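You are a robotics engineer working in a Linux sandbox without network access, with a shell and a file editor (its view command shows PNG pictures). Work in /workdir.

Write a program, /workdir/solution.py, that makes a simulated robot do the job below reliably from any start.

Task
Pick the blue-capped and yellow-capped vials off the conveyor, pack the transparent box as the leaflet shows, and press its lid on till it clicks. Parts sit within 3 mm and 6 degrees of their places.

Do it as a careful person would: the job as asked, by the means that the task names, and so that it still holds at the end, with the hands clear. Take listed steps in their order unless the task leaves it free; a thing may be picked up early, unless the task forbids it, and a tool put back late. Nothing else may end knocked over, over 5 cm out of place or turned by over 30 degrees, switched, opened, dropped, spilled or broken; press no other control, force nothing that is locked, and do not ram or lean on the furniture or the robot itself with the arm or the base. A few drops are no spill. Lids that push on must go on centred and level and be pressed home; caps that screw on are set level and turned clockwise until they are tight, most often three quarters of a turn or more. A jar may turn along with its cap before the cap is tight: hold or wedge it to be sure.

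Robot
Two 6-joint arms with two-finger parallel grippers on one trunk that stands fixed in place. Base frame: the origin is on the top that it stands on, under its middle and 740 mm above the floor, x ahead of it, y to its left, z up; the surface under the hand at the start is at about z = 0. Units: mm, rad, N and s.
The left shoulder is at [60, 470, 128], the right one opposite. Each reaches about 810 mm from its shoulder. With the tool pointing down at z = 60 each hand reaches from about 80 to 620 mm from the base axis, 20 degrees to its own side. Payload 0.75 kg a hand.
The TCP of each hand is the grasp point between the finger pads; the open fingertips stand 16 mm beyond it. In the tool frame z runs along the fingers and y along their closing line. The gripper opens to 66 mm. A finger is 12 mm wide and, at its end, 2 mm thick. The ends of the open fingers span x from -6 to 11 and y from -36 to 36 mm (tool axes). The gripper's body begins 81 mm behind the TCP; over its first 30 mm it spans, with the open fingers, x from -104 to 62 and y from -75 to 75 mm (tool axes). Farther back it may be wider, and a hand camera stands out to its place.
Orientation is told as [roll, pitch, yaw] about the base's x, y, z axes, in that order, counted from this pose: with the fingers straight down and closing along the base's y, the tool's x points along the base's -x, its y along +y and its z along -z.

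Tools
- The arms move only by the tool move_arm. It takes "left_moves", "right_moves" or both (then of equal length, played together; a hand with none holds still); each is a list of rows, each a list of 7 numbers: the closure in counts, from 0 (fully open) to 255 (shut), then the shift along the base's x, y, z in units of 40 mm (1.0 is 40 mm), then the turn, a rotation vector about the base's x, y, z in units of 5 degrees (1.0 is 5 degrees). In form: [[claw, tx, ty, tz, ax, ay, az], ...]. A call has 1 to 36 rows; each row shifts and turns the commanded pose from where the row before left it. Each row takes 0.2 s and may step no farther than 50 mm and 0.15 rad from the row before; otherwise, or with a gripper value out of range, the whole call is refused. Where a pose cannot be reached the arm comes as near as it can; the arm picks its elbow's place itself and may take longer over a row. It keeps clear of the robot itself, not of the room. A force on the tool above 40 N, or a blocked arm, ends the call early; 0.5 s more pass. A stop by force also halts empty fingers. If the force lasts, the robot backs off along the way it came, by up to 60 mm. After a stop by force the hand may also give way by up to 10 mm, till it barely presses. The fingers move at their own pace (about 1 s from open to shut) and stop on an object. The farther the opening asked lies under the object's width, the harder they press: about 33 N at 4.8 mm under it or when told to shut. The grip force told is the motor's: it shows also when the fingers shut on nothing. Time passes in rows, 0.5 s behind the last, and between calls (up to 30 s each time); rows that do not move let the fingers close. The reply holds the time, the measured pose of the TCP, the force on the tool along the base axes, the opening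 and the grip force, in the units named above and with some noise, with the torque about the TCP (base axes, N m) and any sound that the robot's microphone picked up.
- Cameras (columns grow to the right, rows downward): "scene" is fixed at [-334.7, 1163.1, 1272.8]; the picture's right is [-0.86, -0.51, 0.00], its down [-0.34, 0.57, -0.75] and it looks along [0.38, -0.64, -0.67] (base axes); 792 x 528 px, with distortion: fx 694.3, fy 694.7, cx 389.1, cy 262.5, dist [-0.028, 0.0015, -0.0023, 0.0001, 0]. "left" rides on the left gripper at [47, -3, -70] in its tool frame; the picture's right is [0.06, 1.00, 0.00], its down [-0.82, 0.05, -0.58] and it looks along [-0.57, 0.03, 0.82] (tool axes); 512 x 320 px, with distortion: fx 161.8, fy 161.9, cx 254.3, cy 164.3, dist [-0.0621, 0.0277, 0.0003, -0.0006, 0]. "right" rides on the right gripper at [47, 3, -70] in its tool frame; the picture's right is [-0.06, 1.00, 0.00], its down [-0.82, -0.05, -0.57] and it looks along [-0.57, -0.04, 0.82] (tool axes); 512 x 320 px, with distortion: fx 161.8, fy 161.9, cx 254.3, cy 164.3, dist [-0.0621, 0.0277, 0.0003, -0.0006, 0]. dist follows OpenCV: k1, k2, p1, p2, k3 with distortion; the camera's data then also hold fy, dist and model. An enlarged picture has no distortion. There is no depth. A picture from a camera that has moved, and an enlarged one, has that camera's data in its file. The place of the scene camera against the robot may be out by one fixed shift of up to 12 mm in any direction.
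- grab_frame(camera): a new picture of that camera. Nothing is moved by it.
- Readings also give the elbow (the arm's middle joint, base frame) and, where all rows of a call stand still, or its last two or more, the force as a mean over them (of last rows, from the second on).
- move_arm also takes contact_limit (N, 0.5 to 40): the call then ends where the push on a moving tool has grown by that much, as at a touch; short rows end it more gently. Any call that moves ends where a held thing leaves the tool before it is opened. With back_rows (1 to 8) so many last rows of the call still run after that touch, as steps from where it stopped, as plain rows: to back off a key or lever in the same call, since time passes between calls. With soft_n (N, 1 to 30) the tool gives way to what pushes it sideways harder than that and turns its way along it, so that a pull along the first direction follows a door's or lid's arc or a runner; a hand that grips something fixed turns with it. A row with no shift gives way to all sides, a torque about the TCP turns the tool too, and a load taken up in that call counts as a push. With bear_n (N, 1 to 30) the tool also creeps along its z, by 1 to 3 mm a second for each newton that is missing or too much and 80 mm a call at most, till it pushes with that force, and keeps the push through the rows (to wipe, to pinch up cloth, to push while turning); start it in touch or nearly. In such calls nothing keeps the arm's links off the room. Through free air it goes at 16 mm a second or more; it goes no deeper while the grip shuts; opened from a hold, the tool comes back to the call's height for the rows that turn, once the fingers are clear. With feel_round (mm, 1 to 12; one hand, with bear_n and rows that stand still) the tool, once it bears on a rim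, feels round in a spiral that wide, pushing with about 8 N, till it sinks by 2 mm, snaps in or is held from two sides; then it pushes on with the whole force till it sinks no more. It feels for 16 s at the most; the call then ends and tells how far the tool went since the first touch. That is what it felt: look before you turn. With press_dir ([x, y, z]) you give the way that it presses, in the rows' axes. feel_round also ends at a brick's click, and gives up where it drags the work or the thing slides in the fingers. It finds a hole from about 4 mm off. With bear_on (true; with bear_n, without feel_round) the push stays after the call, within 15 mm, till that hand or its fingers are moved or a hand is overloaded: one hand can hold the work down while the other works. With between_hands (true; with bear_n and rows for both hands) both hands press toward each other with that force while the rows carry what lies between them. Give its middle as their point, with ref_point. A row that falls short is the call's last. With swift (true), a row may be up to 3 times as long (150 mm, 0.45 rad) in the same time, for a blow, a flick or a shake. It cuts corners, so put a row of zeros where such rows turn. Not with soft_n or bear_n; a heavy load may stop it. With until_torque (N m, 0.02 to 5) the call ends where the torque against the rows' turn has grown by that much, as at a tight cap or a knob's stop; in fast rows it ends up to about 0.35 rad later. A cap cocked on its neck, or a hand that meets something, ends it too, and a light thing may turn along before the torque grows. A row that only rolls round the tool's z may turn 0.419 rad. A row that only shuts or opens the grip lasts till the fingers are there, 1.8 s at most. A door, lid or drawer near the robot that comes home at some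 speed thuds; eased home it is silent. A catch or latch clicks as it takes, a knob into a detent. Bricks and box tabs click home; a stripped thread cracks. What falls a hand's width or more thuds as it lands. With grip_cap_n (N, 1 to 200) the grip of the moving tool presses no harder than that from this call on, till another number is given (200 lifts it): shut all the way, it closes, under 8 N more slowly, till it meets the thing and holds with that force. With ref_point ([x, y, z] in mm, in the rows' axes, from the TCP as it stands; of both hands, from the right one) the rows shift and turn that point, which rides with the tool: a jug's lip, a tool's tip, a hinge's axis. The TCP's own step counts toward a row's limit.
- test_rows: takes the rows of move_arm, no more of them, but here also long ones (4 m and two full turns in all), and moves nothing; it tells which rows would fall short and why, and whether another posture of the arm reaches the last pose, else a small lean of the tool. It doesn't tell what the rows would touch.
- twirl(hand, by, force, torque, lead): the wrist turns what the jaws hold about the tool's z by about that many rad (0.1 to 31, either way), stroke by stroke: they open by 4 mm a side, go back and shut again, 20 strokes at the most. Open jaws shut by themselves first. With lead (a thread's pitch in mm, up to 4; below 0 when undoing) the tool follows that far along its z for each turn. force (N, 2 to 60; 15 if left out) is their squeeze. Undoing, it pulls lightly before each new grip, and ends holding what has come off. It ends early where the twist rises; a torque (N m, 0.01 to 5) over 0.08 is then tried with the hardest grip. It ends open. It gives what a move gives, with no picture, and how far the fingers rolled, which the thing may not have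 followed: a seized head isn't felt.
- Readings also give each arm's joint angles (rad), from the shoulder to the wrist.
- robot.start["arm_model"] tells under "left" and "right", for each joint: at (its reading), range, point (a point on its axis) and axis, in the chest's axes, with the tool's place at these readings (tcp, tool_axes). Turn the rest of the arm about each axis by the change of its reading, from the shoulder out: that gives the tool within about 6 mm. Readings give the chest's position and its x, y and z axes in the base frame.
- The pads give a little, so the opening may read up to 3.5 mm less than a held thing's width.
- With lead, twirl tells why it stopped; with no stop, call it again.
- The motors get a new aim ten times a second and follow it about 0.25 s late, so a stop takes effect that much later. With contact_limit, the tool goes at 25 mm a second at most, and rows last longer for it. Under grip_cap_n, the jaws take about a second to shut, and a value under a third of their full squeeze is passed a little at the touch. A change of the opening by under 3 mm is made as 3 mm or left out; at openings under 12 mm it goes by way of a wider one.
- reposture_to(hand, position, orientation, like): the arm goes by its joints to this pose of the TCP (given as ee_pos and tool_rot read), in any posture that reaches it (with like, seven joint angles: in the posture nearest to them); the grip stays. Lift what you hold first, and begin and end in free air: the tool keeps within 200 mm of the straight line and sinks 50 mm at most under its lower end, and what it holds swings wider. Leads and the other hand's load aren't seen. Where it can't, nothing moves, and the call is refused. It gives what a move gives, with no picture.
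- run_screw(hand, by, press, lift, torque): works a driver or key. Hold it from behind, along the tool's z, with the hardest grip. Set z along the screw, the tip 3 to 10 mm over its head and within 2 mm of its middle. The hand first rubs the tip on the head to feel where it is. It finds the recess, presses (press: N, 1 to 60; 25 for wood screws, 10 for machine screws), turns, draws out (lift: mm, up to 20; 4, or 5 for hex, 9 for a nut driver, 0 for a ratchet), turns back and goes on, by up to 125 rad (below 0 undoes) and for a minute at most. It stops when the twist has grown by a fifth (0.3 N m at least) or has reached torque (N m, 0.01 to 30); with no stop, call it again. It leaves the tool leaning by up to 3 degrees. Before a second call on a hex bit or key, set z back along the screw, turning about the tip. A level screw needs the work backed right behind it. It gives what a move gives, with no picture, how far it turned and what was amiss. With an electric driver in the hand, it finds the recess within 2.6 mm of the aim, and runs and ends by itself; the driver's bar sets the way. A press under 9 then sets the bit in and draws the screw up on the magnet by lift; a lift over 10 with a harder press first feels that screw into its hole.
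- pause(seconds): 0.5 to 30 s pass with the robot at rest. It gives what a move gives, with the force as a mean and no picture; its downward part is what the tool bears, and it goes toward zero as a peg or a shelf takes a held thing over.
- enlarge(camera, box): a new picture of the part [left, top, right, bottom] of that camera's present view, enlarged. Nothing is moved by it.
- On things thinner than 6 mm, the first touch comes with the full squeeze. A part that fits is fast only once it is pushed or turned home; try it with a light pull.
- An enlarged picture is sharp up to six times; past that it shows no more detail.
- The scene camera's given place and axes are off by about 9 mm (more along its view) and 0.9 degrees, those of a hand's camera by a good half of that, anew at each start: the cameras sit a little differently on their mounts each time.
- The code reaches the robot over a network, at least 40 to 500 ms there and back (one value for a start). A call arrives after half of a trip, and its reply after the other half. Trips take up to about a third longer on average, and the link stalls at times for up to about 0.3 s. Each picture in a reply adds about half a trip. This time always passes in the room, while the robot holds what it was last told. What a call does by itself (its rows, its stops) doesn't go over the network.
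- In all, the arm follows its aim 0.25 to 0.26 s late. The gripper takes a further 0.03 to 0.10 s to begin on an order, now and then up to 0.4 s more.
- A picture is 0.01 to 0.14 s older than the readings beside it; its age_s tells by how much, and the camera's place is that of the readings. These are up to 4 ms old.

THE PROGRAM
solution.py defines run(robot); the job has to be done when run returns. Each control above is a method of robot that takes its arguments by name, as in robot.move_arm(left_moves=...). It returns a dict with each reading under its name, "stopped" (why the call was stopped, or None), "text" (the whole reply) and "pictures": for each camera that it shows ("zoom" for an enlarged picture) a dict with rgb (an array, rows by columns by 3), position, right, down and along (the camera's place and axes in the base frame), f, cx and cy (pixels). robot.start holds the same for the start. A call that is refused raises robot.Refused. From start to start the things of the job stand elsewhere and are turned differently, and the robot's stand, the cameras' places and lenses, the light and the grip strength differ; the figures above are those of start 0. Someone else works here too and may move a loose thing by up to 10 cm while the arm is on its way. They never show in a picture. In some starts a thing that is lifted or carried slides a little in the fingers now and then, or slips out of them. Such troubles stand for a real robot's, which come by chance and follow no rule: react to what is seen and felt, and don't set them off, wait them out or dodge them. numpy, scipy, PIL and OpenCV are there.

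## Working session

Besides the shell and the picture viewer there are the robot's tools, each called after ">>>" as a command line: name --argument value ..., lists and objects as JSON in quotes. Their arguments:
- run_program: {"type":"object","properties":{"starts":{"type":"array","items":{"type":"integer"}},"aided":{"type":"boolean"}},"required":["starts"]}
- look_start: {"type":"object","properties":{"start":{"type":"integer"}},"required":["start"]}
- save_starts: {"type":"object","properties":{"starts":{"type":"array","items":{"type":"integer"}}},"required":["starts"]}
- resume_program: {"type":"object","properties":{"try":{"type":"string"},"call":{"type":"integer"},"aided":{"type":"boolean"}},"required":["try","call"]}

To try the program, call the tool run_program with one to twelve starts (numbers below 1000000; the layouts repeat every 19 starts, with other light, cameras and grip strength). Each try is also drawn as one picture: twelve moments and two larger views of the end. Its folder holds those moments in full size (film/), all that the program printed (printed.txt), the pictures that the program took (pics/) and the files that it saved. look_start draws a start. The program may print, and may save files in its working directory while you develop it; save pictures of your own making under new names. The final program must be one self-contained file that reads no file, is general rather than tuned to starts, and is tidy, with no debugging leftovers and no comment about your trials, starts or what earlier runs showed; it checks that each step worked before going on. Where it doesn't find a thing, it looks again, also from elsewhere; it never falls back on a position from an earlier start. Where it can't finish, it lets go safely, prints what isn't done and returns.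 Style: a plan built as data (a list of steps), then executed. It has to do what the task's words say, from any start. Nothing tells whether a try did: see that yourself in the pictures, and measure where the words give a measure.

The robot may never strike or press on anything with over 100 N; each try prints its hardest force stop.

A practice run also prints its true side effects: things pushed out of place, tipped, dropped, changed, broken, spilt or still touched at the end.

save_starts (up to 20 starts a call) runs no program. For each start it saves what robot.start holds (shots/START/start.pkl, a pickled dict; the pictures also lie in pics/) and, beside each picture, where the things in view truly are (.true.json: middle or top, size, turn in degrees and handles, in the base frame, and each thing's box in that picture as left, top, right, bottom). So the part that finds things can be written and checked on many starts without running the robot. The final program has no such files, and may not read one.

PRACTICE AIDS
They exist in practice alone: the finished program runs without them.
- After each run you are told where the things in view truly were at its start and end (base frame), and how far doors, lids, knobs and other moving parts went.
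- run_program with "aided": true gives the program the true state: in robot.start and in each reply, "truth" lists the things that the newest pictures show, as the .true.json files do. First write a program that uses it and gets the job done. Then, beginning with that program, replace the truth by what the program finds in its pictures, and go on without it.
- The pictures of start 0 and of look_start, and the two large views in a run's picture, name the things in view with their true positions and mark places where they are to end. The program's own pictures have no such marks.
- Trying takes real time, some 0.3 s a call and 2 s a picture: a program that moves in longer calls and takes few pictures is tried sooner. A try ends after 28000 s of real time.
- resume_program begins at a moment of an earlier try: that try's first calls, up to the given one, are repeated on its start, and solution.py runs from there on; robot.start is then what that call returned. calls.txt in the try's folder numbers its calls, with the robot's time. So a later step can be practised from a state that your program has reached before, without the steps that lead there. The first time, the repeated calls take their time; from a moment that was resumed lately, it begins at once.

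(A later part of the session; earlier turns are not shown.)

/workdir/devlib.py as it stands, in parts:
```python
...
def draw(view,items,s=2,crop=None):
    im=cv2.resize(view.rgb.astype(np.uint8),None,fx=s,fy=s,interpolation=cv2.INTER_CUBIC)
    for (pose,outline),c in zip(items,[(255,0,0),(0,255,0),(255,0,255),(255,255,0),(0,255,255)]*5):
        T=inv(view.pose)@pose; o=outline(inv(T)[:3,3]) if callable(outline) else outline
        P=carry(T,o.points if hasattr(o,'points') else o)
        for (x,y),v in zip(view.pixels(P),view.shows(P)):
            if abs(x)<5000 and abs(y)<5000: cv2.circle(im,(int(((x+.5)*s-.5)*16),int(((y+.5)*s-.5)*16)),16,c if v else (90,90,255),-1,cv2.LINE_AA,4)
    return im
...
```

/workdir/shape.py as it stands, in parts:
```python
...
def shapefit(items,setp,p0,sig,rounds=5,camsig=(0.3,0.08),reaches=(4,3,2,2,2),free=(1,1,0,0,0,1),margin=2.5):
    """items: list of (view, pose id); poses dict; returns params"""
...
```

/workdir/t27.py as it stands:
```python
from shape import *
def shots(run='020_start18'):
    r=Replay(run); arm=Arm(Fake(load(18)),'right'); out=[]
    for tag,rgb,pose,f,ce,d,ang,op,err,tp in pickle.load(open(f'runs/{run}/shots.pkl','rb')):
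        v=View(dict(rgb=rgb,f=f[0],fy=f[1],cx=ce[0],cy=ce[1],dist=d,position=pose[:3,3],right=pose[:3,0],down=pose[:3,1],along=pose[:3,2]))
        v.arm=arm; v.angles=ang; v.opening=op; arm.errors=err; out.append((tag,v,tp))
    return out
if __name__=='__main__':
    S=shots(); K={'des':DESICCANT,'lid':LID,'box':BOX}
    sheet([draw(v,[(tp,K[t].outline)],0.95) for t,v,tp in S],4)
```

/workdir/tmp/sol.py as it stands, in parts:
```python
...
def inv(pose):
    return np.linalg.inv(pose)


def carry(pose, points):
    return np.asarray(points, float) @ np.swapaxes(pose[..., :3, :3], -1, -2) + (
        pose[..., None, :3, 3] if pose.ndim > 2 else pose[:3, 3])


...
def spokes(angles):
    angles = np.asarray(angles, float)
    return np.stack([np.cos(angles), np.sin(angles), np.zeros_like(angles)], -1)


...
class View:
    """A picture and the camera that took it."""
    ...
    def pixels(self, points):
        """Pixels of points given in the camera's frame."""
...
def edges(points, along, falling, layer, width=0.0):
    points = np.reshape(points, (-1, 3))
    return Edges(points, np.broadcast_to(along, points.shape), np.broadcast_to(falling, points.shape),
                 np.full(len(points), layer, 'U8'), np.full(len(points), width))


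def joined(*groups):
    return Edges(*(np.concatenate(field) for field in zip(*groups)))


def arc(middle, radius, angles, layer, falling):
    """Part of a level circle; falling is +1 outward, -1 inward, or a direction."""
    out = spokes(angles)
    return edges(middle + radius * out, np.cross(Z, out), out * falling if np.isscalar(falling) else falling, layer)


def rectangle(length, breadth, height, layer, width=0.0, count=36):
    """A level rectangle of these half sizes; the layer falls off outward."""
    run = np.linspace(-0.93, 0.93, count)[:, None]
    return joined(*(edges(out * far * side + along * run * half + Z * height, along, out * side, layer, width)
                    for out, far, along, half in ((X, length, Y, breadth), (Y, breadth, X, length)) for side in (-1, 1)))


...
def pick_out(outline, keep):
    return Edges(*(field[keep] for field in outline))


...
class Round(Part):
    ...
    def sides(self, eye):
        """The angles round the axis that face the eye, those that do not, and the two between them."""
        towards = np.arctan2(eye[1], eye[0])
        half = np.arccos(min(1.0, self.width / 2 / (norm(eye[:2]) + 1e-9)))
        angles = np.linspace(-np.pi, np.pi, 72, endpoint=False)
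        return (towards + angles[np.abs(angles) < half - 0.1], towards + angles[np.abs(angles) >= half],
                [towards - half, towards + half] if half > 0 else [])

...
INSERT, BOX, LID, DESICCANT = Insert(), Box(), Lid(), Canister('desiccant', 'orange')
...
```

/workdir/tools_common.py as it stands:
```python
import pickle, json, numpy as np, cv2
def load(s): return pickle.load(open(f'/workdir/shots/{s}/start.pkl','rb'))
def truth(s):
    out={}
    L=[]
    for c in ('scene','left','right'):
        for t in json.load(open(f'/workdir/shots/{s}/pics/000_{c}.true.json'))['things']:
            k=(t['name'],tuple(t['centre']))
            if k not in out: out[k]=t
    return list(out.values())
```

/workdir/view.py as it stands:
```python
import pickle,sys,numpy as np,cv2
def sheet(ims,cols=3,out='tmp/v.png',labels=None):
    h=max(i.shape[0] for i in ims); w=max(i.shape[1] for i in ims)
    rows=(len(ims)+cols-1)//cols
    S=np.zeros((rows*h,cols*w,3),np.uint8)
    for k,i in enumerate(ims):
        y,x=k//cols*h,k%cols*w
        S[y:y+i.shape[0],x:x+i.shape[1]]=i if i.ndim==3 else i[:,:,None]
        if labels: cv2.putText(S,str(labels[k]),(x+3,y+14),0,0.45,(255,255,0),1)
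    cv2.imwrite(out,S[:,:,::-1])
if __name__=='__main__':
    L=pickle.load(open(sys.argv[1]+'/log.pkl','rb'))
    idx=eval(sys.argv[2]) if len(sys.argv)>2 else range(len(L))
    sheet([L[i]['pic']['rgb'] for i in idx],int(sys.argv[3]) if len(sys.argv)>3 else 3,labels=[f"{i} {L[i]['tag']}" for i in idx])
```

View /workdir/tmp/v.png

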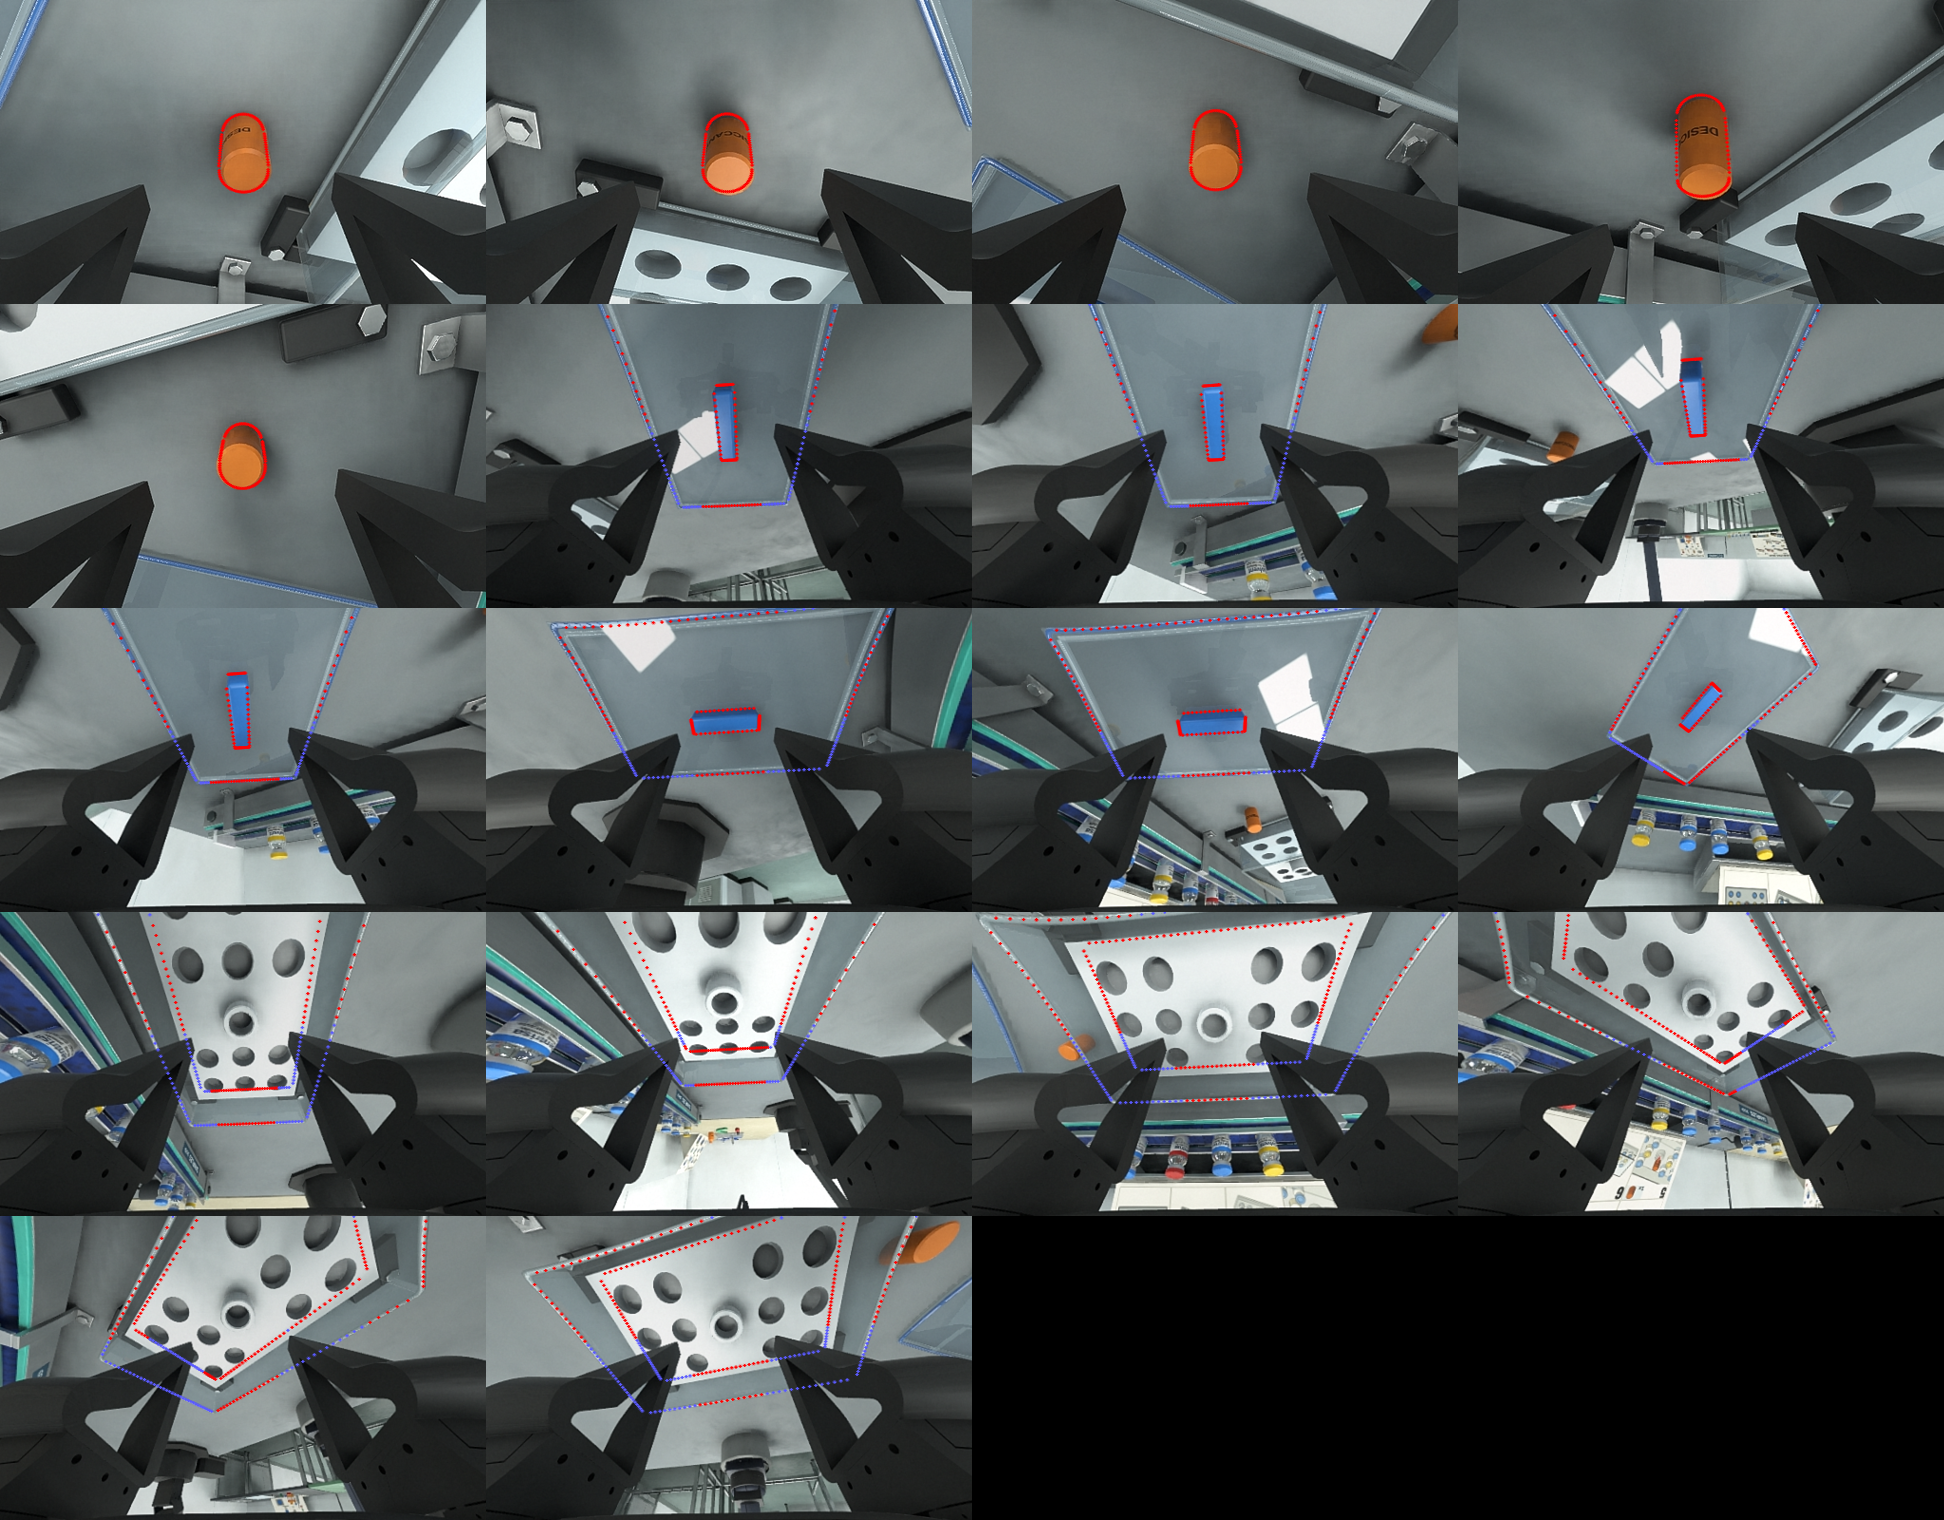

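```bash
cd /workdir && cat > t28.py <<'EOF'
from t27 import *
S=shots()
V=[v for t,v,_ in S if t=='des']; P=[p for t,_,p in S if t=='des'][0]
def setp(p): DESICCANT.shape=tuple(p[:4]); DESICCANT.w2=p[4]
def ol(eye):
    s=DESICCANT; near,far,between=s.sides(eye); p=s.shape
    fl=[edges(s.w2*out+np.linspace(3,29,14)[:,None]*Z,Z,out,s.layer) for out in spokes(between)]
    return joined(arc(Z*p[0],p[1],far,s.layer,1),arc(Z*p[2],p[3],near,s.layer,1),*fl)
p,T=shapefit((V,[0]*len(V),{0:P},ol),setp,[31.3,9.4,0.6,9.5,9.7],np.array([.5,1,.5,1,1]),reaches=(6,4,3,2,2),free=(1,1,0,0,0,0),camsig=(0.7,0.15))
ims=[draw(v,[(t,ol)],3)[200:700,500:1000] for v,t in zip(V,T)][:4]
V=[v for t,v,_ in S if t=='lid']; P=[p for t,_,p in S if t=='lid'][0]
def setp(p): LID.rim=tuple(p[:3]); LID.handle=tuple(p[3:6]); LID.foot=tuple(p[6:9])
def ol2(eye):
    top,foot=rectangle(*LID.handle,'bluer',count=14),rectangle(*LID.foot,'bluer',count=14)
    facing=np.sum((eye-rectangle(27,7,0,'',count=14).points)*top.falling,1)>0
    return joined(rectangle(*LID.rim,'bluer',2.5),pick_out(top,~facing),pick_out(foot,facing))
p,T=shapefit((V,[0]*len(V),{0:P},ol2),setp,[114.3,69.3,7.8,27.3,6.55,29.7,27.3,6.55,11],np.array([2,2,2,1,1,1,1,1,2.]),camsig=(0.7,0.15))
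for i in (0,1,2,4): ims.append(draw(V[i],[(T[i],ol2)],3)[0:500,330:830]); ims.append(draw(V[i],[(T[i],ol2)],3)[200:700,630:1130])
V=[v for t,v,_ in S if t=='box']; P=[p for t,_,p in S if t=='box'][0]
def setp(p): BOX.rim=tuple(p)
ol3=lambda eye: rectangle(*BOX.rim,'grey',3.0)
p,T=shapefit((V,[0]*len(V),{0:P},ol3),setp,[114.5,69.5,62],np.array([2,2,2.]),camsig=(0.5,0.1))
sheet(ims,4)
EOF
python3 t28.py
```

```text
shape [31.3   9.65  1.29  9.55  9.68] median res px 0.08511285628016187 poses [[-0.75  0.57  0.   -0.    0.   -0.  ]]
shape [114.71  69.3    8.22  27.51   6.7   30.42  26.95   5.95  10.36] median res px 0.09545173443257202 poses [[ 1.06 -0.63  0.    0.   -0.   -0.06]]
shape [114.2   69.54  62.68] median res px 0.12025900567959882 poses [[ 0.88 -0.04 -0.    0.    0.   -0.08]]
```

View /workdir/tmp/v.png

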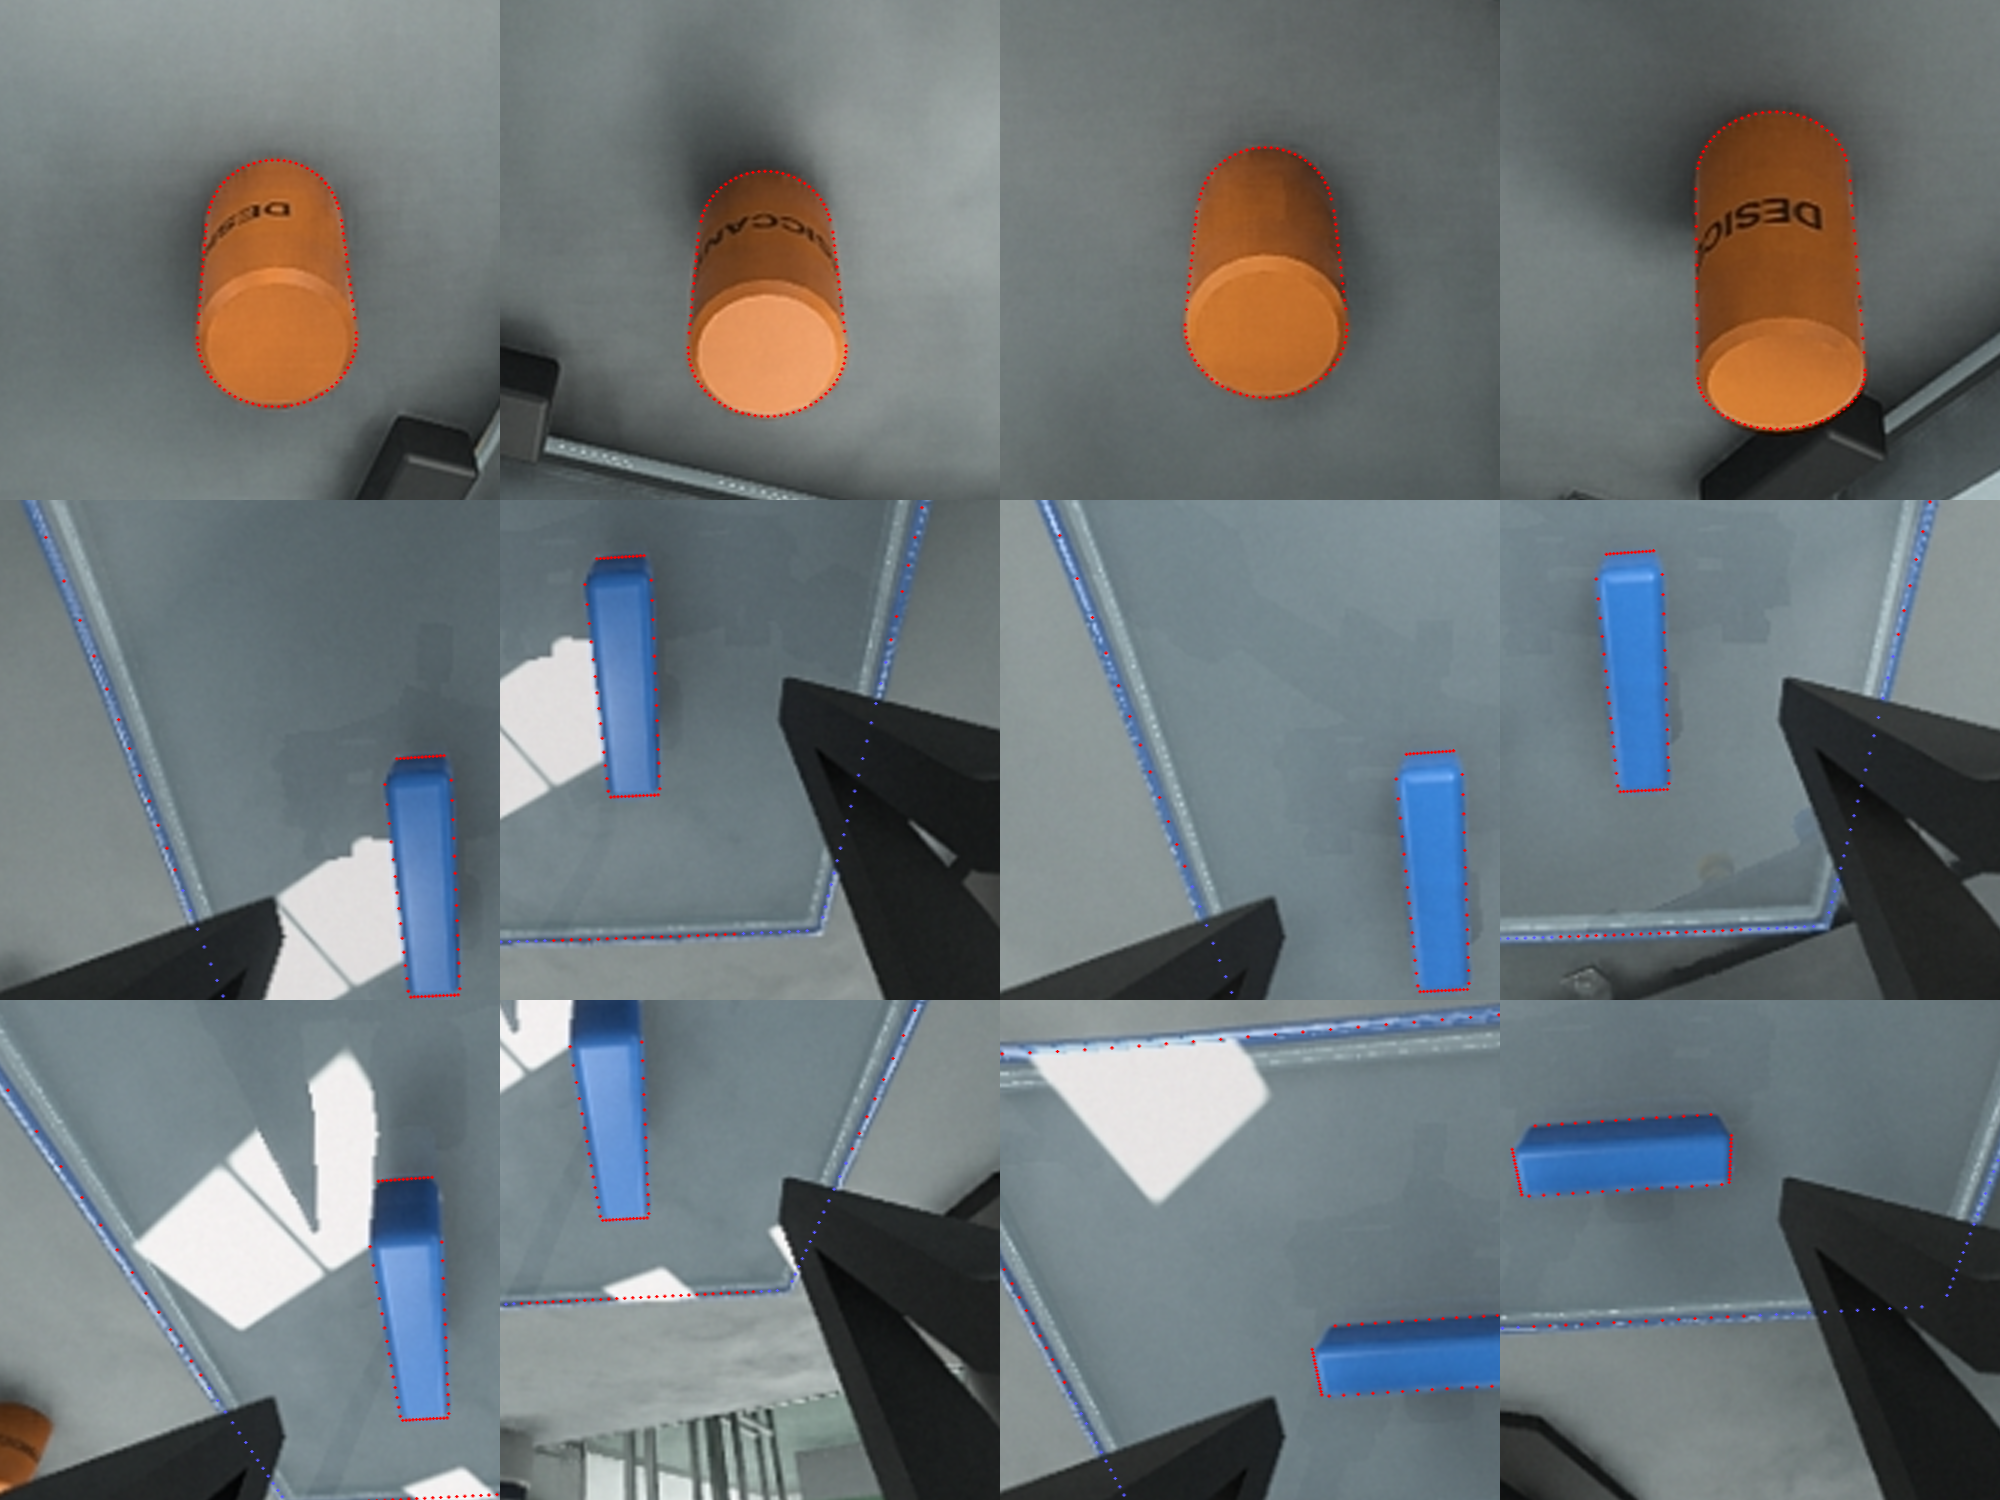

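```bash
cd /workdir && cat > t29.py <<'EOF'
from devlib import *
ims=[]
for s,name in ((15,'insert'),(0,'insert'),(6,'insert'),(14,'insert'),(17,'insert'),(18,'lid'),(1,'lid'),(3,'lid')):
    st=load(s); t=[t for t in truth(s) if name in t['name']][0]
    v=View(st['pictures']['scene']); c=v.pixels(carry(inv(v.pose),np.array(t['centre'],float))); d=carry(inv(v.pose),np.array(t['centre'],float))[2]
    k=240/(230*v.focal[0]/d); M=np.array([[k,0,240-k*c[0]],[0,k,200-k*c[1]]])
    ims.append(cv2.warpAffine(np.uint8(255*(v.rgb/255)**0.6),M,(480,400),flags=cv2.INTER_CUBIC))
sheet(ims,4,labels=[15,0,6,14,17,18,1,3])
EOF
python3 t29.py; ls runs/019_start15/film; sed -n 40,56p runs/019_start15/calls.txt | cut -c1-150; grep -n "picked\|load at" runs/01[5-7]_start[06]/log.txt | awk -F: '{c[$1]++; if(c[$1]<3) print}' | cut -c1-170
```

```text
00_0s.png
01_13s.png
02_27s.png
03_46s.png
04_64s.png
05_81s.png
06_94s.png
07_105s.png
08_120s.png
09_136s.png
10_157s.png
11_165s.png
40 87.6 s grab_frame
41 93.9 s move_arm
42 95.5 s move_arm
43 95.6 s grab_frame
44 98.0 s move_arm
45 99.6 s move_arm
46 100.8 s move_arm
47 104.8 s move_arm
48 104.9 s grab_frame
49 109.2 s move_arm
50 113.7 s move_arm
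51 116.7 s move_arm
52 117.9 s move_arm
53 119.9 s move_arm
54 122.0 s move_arm
55 122.1 s grab_frame
56 127.8 s move_arm
runs/017_start0/log.txt:21:[46]   picked width 29.9 held [ 2.28 -0.04 29.97]
runs/017_start0/log.txt:22:[49]   load at pinch x,y 2.26 -0.51 height 30.4 swing 14.8 roll 0.2 share 0.97 n 181 w 29.9
runs/017_start6/log.txt:20:[46]   picked width 28.1 held [-0.63  0.06 29.43]
```

View /workdir/tmp/v.png

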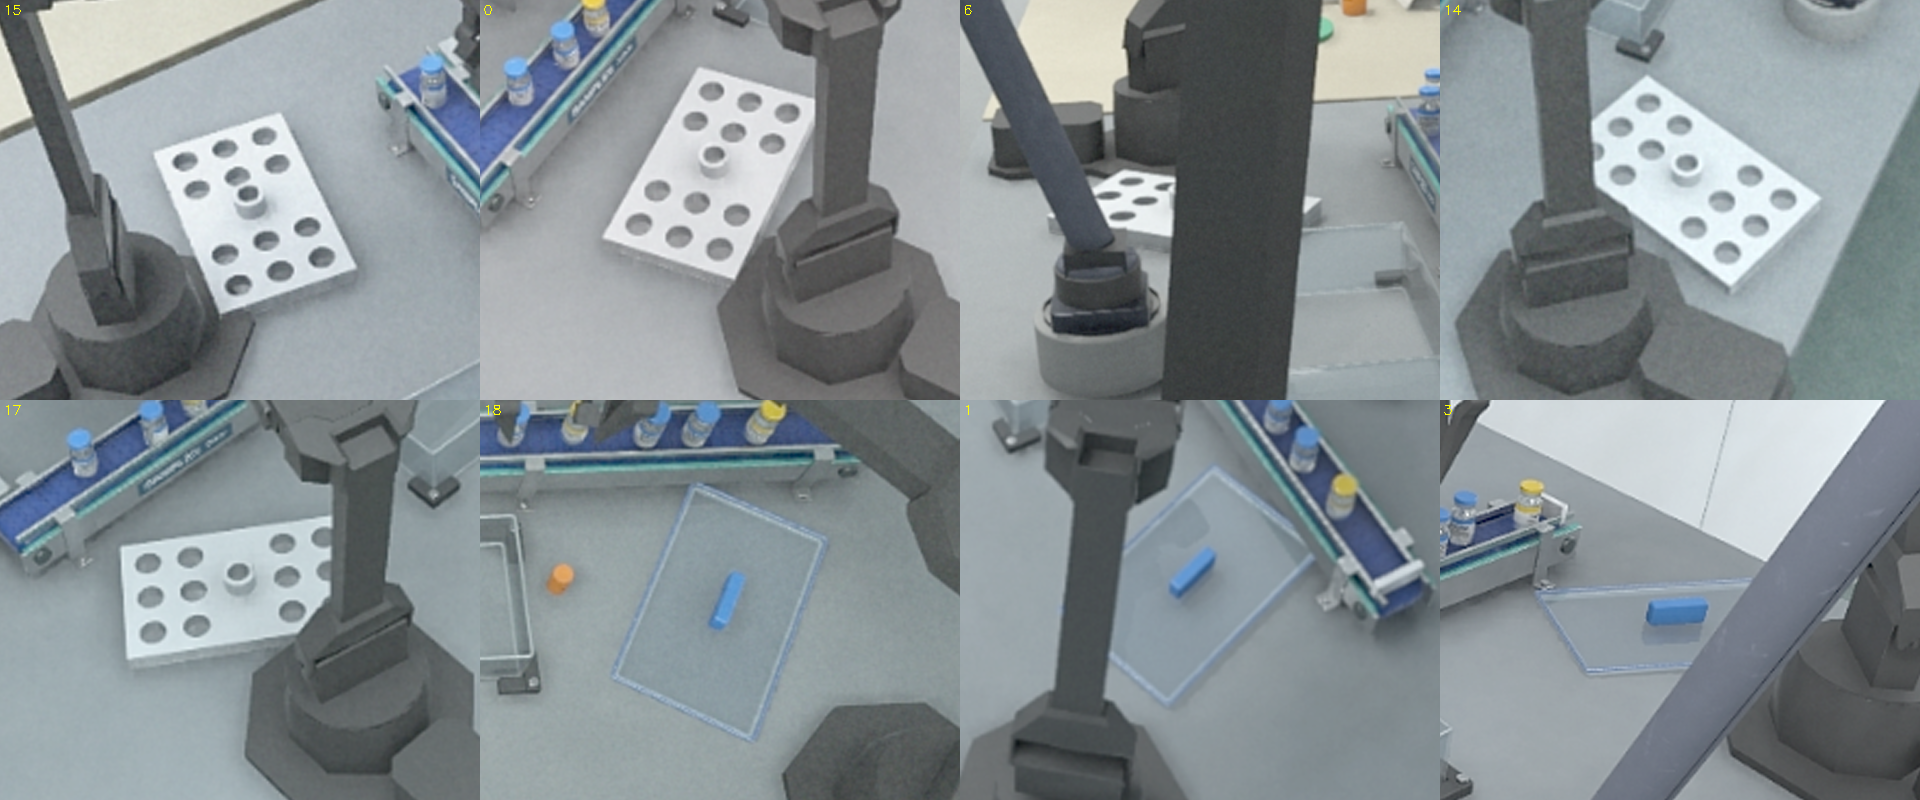

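```bash
cd /workdir && ls && wc -l src/*.py && cat src/00_head.py src/10_geometry.py src/20_arm.py
```

```text
cal18.py
dev
devlib.py
explib.py
geo.py
mk.sh
mkres.py
old
pics
plot.py
pv.py
rp.py
runs
shape.py
shots
solution.py
src
st.py
start0
t1.py
t10.py
t11.py
t12.py
t13.py
t14.py
t15.py
t16.py
t17.py
t18.py
t19.py
t2.py
t20.py
t21.py
t22.py
t23.py
t24.py
t25.py
t26.py
t27.py
t28.py
t29.py
t3.py
t4.py
t5.py
t6.py
t7.py
t8.py
t9.py
tmp
tools_common.py
view.py
world.py
   23 src/00_head.py
   72 src/10_geometry.py
  222 src/20_arm.py
  217 src/30_vision.py
  199 src/40_parts.py
  274 src/50_bench.py
  178 src/60_hands.py
  177 src/70_job.py
   33 src/90_plan.py
 1395 total
"""Packs the sample vial box: insert, yellow vials, blue vials, desiccant, lid.

The arms' readings are off by several degrees, so each arm first calibrates itself on the
white insert and goes on refining that with every later look.  Each part is measured just
before it is gripped, again in the fingers over its place, and once more after release.
Lengths are in mm and angles in rad; poses are 4 x 4 matrices in the base frame.
"""
from collections import namedtuple
from dataclasses import dataclass

import cv2
import numpy as np
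from scipy.ndimage import map_coordinates
from scipy.optimize import least_squares, linear_sum_assignment
from scipy.spatial.transform import Rotation

DEG = np.pi / 180
X, Y, Z = np.eye(3)


class Trouble(Exception):
    """A step did not work out."""


# ---------------------------------------------------------------- geometry

def turn(vector):
    return cv2.Rodrigues(np.array(vector, float))[0]


def frame(position=(0, 0, 0), rotation=np.eye(3)):
    pose = np.eye(4)
    pose[:3, :3], pose[:3, 3] = rotation, position
    return pose


def flat(x, y, z, yaw=0.0):
    return frame((x, y, z), turn(Z * yaw))


def twist(vector):
    return frame(vector[:3], turn(vector[3:]))


def untwist(pose):
    return np.concatenate([pose[..., :3, 3], Rotation.from_matrix(pose[..., :3, :3]).as_rotvec()], -1)


def inv(pose):
    return np.linalg.inv(pose)


def carry(pose, points):
    return np.asarray(points, float) @ np.swapaxes(pose[..., :3, :3], -1, -2) + (
        pose[..., None, :3, 3] if pose.ndim > 2 else pose[:3, 3])


def shifted(pose, shift):
    return frame(shift) @ pose


def gap(start, goal):
    """Shift and rotation vector, in base axes, that lead from one pose to the other."""
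    rotation = goal[..., :3, :3] @ np.swapaxes(start[..., :3, :3], -1, -2)
    return np.concatenate([goal[..., :3, 3] - start[..., :3, 3], Rotation.from_matrix(rotation).as_rotvec()], -1)


def wrap(angle, period=2 * np.pi):
    return (angle + period / 2) % period - period / 2


def heading(pose):
    return np.arctan2(pose[1, 0], pose[0, 0])


def tilt(pose):
    return np.arccos(np.clip(pose[2, 2], -1, 1))


def norm(vector):
    return np.linalg.norm(vector, axis=-1)


def spokes(angles):
    angles = np.asarray(angles, float)
    return np.stack([np.cos(angles), np.sin(angles), np.zeros_like(angles)], -1)


DOWN = np.diag([-1.0, 1.0, -1.0])


def attitude(yaw, lean=0.0, roll=0.0):
    """Tool axes: fingers down, their tips swung by lean towards the direction yaw."""
    return turn(Z * yaw) @ turn(-Y * lean) @ turn(X * roll) @ DOWN


# ---------------------------------------------------------------- arms

JOINTS = [0, 1, 3, 4, 5, 6]
PLAY = np.array([0.12, 0.75, 0.4, 0.1, 0.15, 0.1]) * DEG     # how far friction lets each joint trail
WRIST = np.array([0.0, 0.0, -200.0])                         # in the tool frame
FULL_OPENING = 66.0
TIP = 16.0                                                   # the fingertips lie this far beyond the TCP
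PINCH = frame((2.5, 0.0, TIP - 7))                           # amid the part of the pads that grips
# Spread of an arm's unknowns: joint offsets, camera mount, give under gravity, footing on the bench.
SPREAD = np.r_[np.full(6, 2 * DEG), 4, 4, 7, np.full(3, 0.6 * DEG), np.full(4, 0.3 * DEG / 300),
               2, 2, 2, 0.5 * DEG, 0.5 * DEG]


def finger_span(z):
    """A finger's lowest and highest tool x, and its thickness, at tool z."""
    back = np.clip(TIP - z, 0, None)
    return -2 - 0.42 * back, 9.5 + 0.24 * back, np.minimum(2 + 0.36 * back, 24)


def camera_pose(picture):
    axes = np.array([picture['right'], picture['down'], picture['along']]).T
    return frame(picture['position'], Rotation.from_matrix(axes).as_matrix())


class Arm:
    """One arm: its calibrated kinematics and moves that allow for the joints' friction."""

    def __init__(self, robot, side):
        self.robot, self.side = robot, side
        start, model = robot.start, robot.start['arm_model'][side]
        chest = frame(start['chest position'])
        points = carry(chest, np.array(model['point'])[JOINTS])
        axes = np.array(model['axis'])[JOINTS]
        self.screws = np.zeros((6, 4, 4))
        for screw, point, axis in zip(self.screws, points, axes / norm(axes)[:, None]):
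            screw[:3, :3] = np.cross(np.eye(3), axis)
            screw[:3, 3] = np.cross(point, axis)
        self.rest = np.array(model['at'])[JOINTS]
        self.limits = np.array(model['range'])[JOINTS]
        self.limits[[2, 4], 0] = 0.12           # neither the elbow nor the wrist is to be straightened
        self.rest_tool = chest @ frame(model['tcp'], Rotation.from_matrix(np.array(model['tool_axes']).T).as_matrix())
        self.shoulder = points[1]
        self.sign = np.sign(self.shoulder[1])
        self.errors = np.zeros(len(SPREAD))
        self.lead = np.zeros(6)                 # how far each joint's aim lies ahead of the joint
        self.claw = 0.0
        self.calibrated = False
        self.load = None                        # the thing in the fingers, with its pose in the tool frame
        self.read(start)
        self.wide = View(start['pictures'][side])
        self.mount = frame((47.25, -2.8 * self.sign, -70.0), (inv(self.reading) @ self.wide.told)[:3, :3])
        self.drift = (self.reading @ self.mount - self.wide.told)[:3, 3]     # the pictures' places are all off by this

    def forward(self, angles):
        pose = np.eye(4)
        for screw, angle in zip(self.screws, np.moveaxis(angles - self.rest, -1, 0)):
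            angle = np.asarray(angle)[..., None, None]
            pose = pose @ (np.eye(4) + np.sin(angle) * screw + (1 - np.cos(angle)) * (screw @ screw))
        return pose @ self.rest_tool

    def levers(self, angles):
        """How much the hand rises per radian of the four joints that bear its weight."""
        nudged = self.forward(angles[..., None, :] + np.vstack([np.zeros(6), np.eye(6)[1:5] * 1e-4]))
        heights = nudged[..., 2, 3] + nudged[..., 2, 2] * WRIST[2] / 2
        return (heights[..., 1:] - heights[..., :1]) / 1e-4

    def tool_at(self, angles, errors=None, levers=None):
        """Where the tool truly is when the motors read these angles."""
        errors = self.errors if errors is None else errors
        true = angles + errors[:6]
        true[..., 1:5] -= errors[12:16] * (self.levers(angles) if levers is None else levers)
        foot = self.shoulder * [1, 1, 0]
        return frame(foot + errors[16:19], turn([*errors[19:21], 0])) @ frame(-foot) @ self.forward(true)

    def lens(self, errors=None):
        """The camera's pose in the tool frame."""
        return self.mount @ twist((self.errors if errors is None else errors)[6:12])

    @property
    def tool(self):
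        return self.tool_at(self.angles)

    @staticmethod
    def rates(model, angles):
        """A model's pose at these angles and its Jacobian."""
        poses = model(angles + np.vstack([np.zeros(6), np.eye(6) * 1e-5]))
        return poses[0], gap(poses[:1], poses[1:]).T / 1e-5

    def solve(self, model, goal, angles, rounds=6):
        scale = np.r_[1, 1, 1, 200, 200, 200][:, None]
        for _ in range(rounds):
            pose, rates = self.rates(model, angles)
            rates, miss = rates * scale, gap(pose, goal) * scale[:, 0]
            if norm(miss) < 1e-3:
                break
            angles = angles + np.linalg.solve(rates.T @ rates + 20 * np.eye(6), rates.T @ miss)
        return angles

    def blend(self, angles, pose):
        """The joint angles that best agree with noisy readings of themselves and of the tool's pose."""
        model, rates = self.rates(self.forward, angles)
        weights = 1 / np.repeat([0.12, 0.05 * DEG], 3)
        rates = rates * weights[:, None]
        return angles + np.linalg.solve(rates.T @ rates + np.eye(6) / (0.04 * DEG) ** 2, rates.T @ (gap(model, pose) * weights))

    def read(self, reply):
        key = self.side + '_'
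        rotation = Rotation.from_euler('xyz', reply[key + 'tool_rot']).as_matrix() @ DOWN
        self.reading = frame(reply[key + 'ee_pos'], rotation)
        self.angles = self.blend(np.array(reply[key + 'joint angles'])[JOINTS], self.reading)
        self.width = reply[key + 'gripper_width']
        self.force = np.array(reply[key + 'ft_force'])
        self.text = reply['text']

    def bearing(self, point):
        return np.arctan2(point[1] - self.shoulder[1], point[0] - self.shoulder[0])

    def route(self, start, goal, pace):
        """Poses from start to goal on an arc round the shoulder that does not wind up the wrist."""
        def polar(pose):
            offset, bearing = pose[:3, 3] - self.shoulder, self.bearing(pose[:3, 3])
            yaw = np.arctan2(-pose[0, 1], pose[1, 1])
            lean = untwist(frame(rotation=turn(-Z * yaw) @ pose[:3, :3] @ DOWN))[3:]
            return np.r_[bearing, norm(offset[:2]), offset[2], wrap(yaw - bearing), lean]

        def poses(count):
            return np.array([frame(self.shoulder + radius * spokes(bearing) + height * Z,
                                   turn(Z * (bearing + yaw)) @ turn(lean) @ DOWN)
                             for bearing, radius, height, yaw, *lean in np.linspace(*ends, count + 1)])

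        ends = polar(start), polar(goal)
        coarse = poses(8)
        steps = gap(coarse[:-1], coarse[1:])
        longest = max(norm(steps[:, :3]).max() / pace, norm(steps[:, 3:]).max() / min(0.12, pace / 100))
        return poses(max(1, int(np.ceil(8 * longest))))

    def send(self, steps, **options):
        """Plays steps (shift and rotation vector each); returns why the arm stopped, or None."""
        rows = [[self.claw, *map(float, step[:3] / 40), *map(float, step[3:] / (5 * DEG))] for step in steps]
        for first in range(0, len(rows), 36):
            reply = self.robot.move_arm(**{self.side + '_moves': rows[first:first + 36]}, **options)
            self.read(reply)
            if reply['stopped']:
                return reply['stopped']
        return None

    def follow(self, trail, touching=False):
        """Takes the joints through these angles, aiming each past them by its play."""
        aims, lead, resting = [self.angles + self.lead], np.clip(self.lead, -PLAY, PLAY), self.angles
        for angles in trail:
            moving = np.abs(angles - resting) > 0.02 * DEG
            lead = np.where(moving, np.sign(angles - resting) * PLAY, lead)
            if len(aims) == 1:
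                aims.append(resting + lead)
            aims.append(angles + lead)
            resting = np.where(moving, angles, resting)
        poses, before, steps = self.forward(np.array(aims)), self.angles, []
        for step in gap(poses[:-1], poses[1:]):
            count = int(max(norm(step[:3]) / 48, norm(step[3:]) / 0.145)) + 1
            steps += [step / count] * count
        stopped = self.send([*steps, np.zeros(6)])
        if stopped:
            self.lead = np.zeros(6)
            raise Trouble(f'the {self.side} arm was {stopped.split(";")[0]}')
        self.lead = aims[-1] - self.angles
        if not touching:
            self.lead = np.where(np.abs(self.angles - before) > 0.3 * DEG, lead, np.clip(self.lead, -PLAY, PLAY))

    def trail(self, goals, pace):
        """The joint angles on the way through these true poses, or None if the arm cannot take it."""
        trail, start = [self.angles], self.tool
        for goal in goals:
            for pose in self.route(start, goal, pace)[1:]:
                angles = self.solve(self.tool_at, pose, trail[-1], 4)
                beyond = np.abs(angles - self.limits.mean(1)) - np.ptp(self.limits, axis=1) / 2 + 0.02
                if (beyond > 0).any() or np.abs(angles - trail[-1]).max() > 0.6:
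                    return None
                trail.append(angles)
            trail.append(trail[-1])
            start = goal
        return trail[1:-1]

    def move(self, *goals, pace=36.0, touching=False):
        trail = self.trail(goals, pace)
        if trail is None:
            raise Trouble(f'the {self.side} arm cannot reach there')
        self.follow(trail, touching)

    def nudge(self, goal, point, pace=4.0, touching=False):
        """A small exact move of a point of the tool.  The shoulder has too much play to turn
        back by a little, so the tool tilts slightly instead."""
        pose, rates = self.rates(lambda angles: self.tool_at(angles) @ frame(point), self.angles)
        miss = gap(pose, goal @ frame(point))
        step = np.linalg.solve(rates, miss)
        if step[1] * self.lead[1] < 0.5 * abs(step[1]) * PLAY[1] and abs(step[1]) < 0.5 * DEG:
            weights = np.array([10, 10, 2, 2 / DEG, 2 / DEG, 10 / DEG])
            others = [0, 2, 3, 4, 5]
            step = np.zeros(6)
            step[others] = np.linalg.lstsq(rates[:, others] * weights[:, None], miss * weights, rcond=None)[0]
        count = int(max(norm(miss[:3]) / pace, norm(miss[3:]) / (2 * DEG))) + 1
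        self.follow(self.angles + np.linspace(0, 1, count + 1)[1:, None] * step, touching)

    def set_opening(self, width):
        """Sets the opening that the next move will ask for."""
        self.claw = float(np.clip(255 * (1 - width / FULL_OPENING), 0, 255))

    def grip(self, width):
        """Opens or shuts the fingers and waits till they rest."""
        self.set_opening(width)
        for _ in range(4):
            before = self.width
            self.send(np.zeros((3, 6)))
            if abs(self.width - width) < 0.6 or abs(self.width - before) < 0.3:
                break


def astride(height, yaw, lean):
    """The tool pose astride an upright axis at the origin, with the fingertips down to this height."""
    axes = attitude(yaw, lean)
    corners = np.array([[x, 0, TIP] for x in finger_span(TIP)[:2]]) - PINCH[:3, 3]
    return frame(Z * (height - (corners @ axes[2]).min()), axes) @ inv(PINCH)
```

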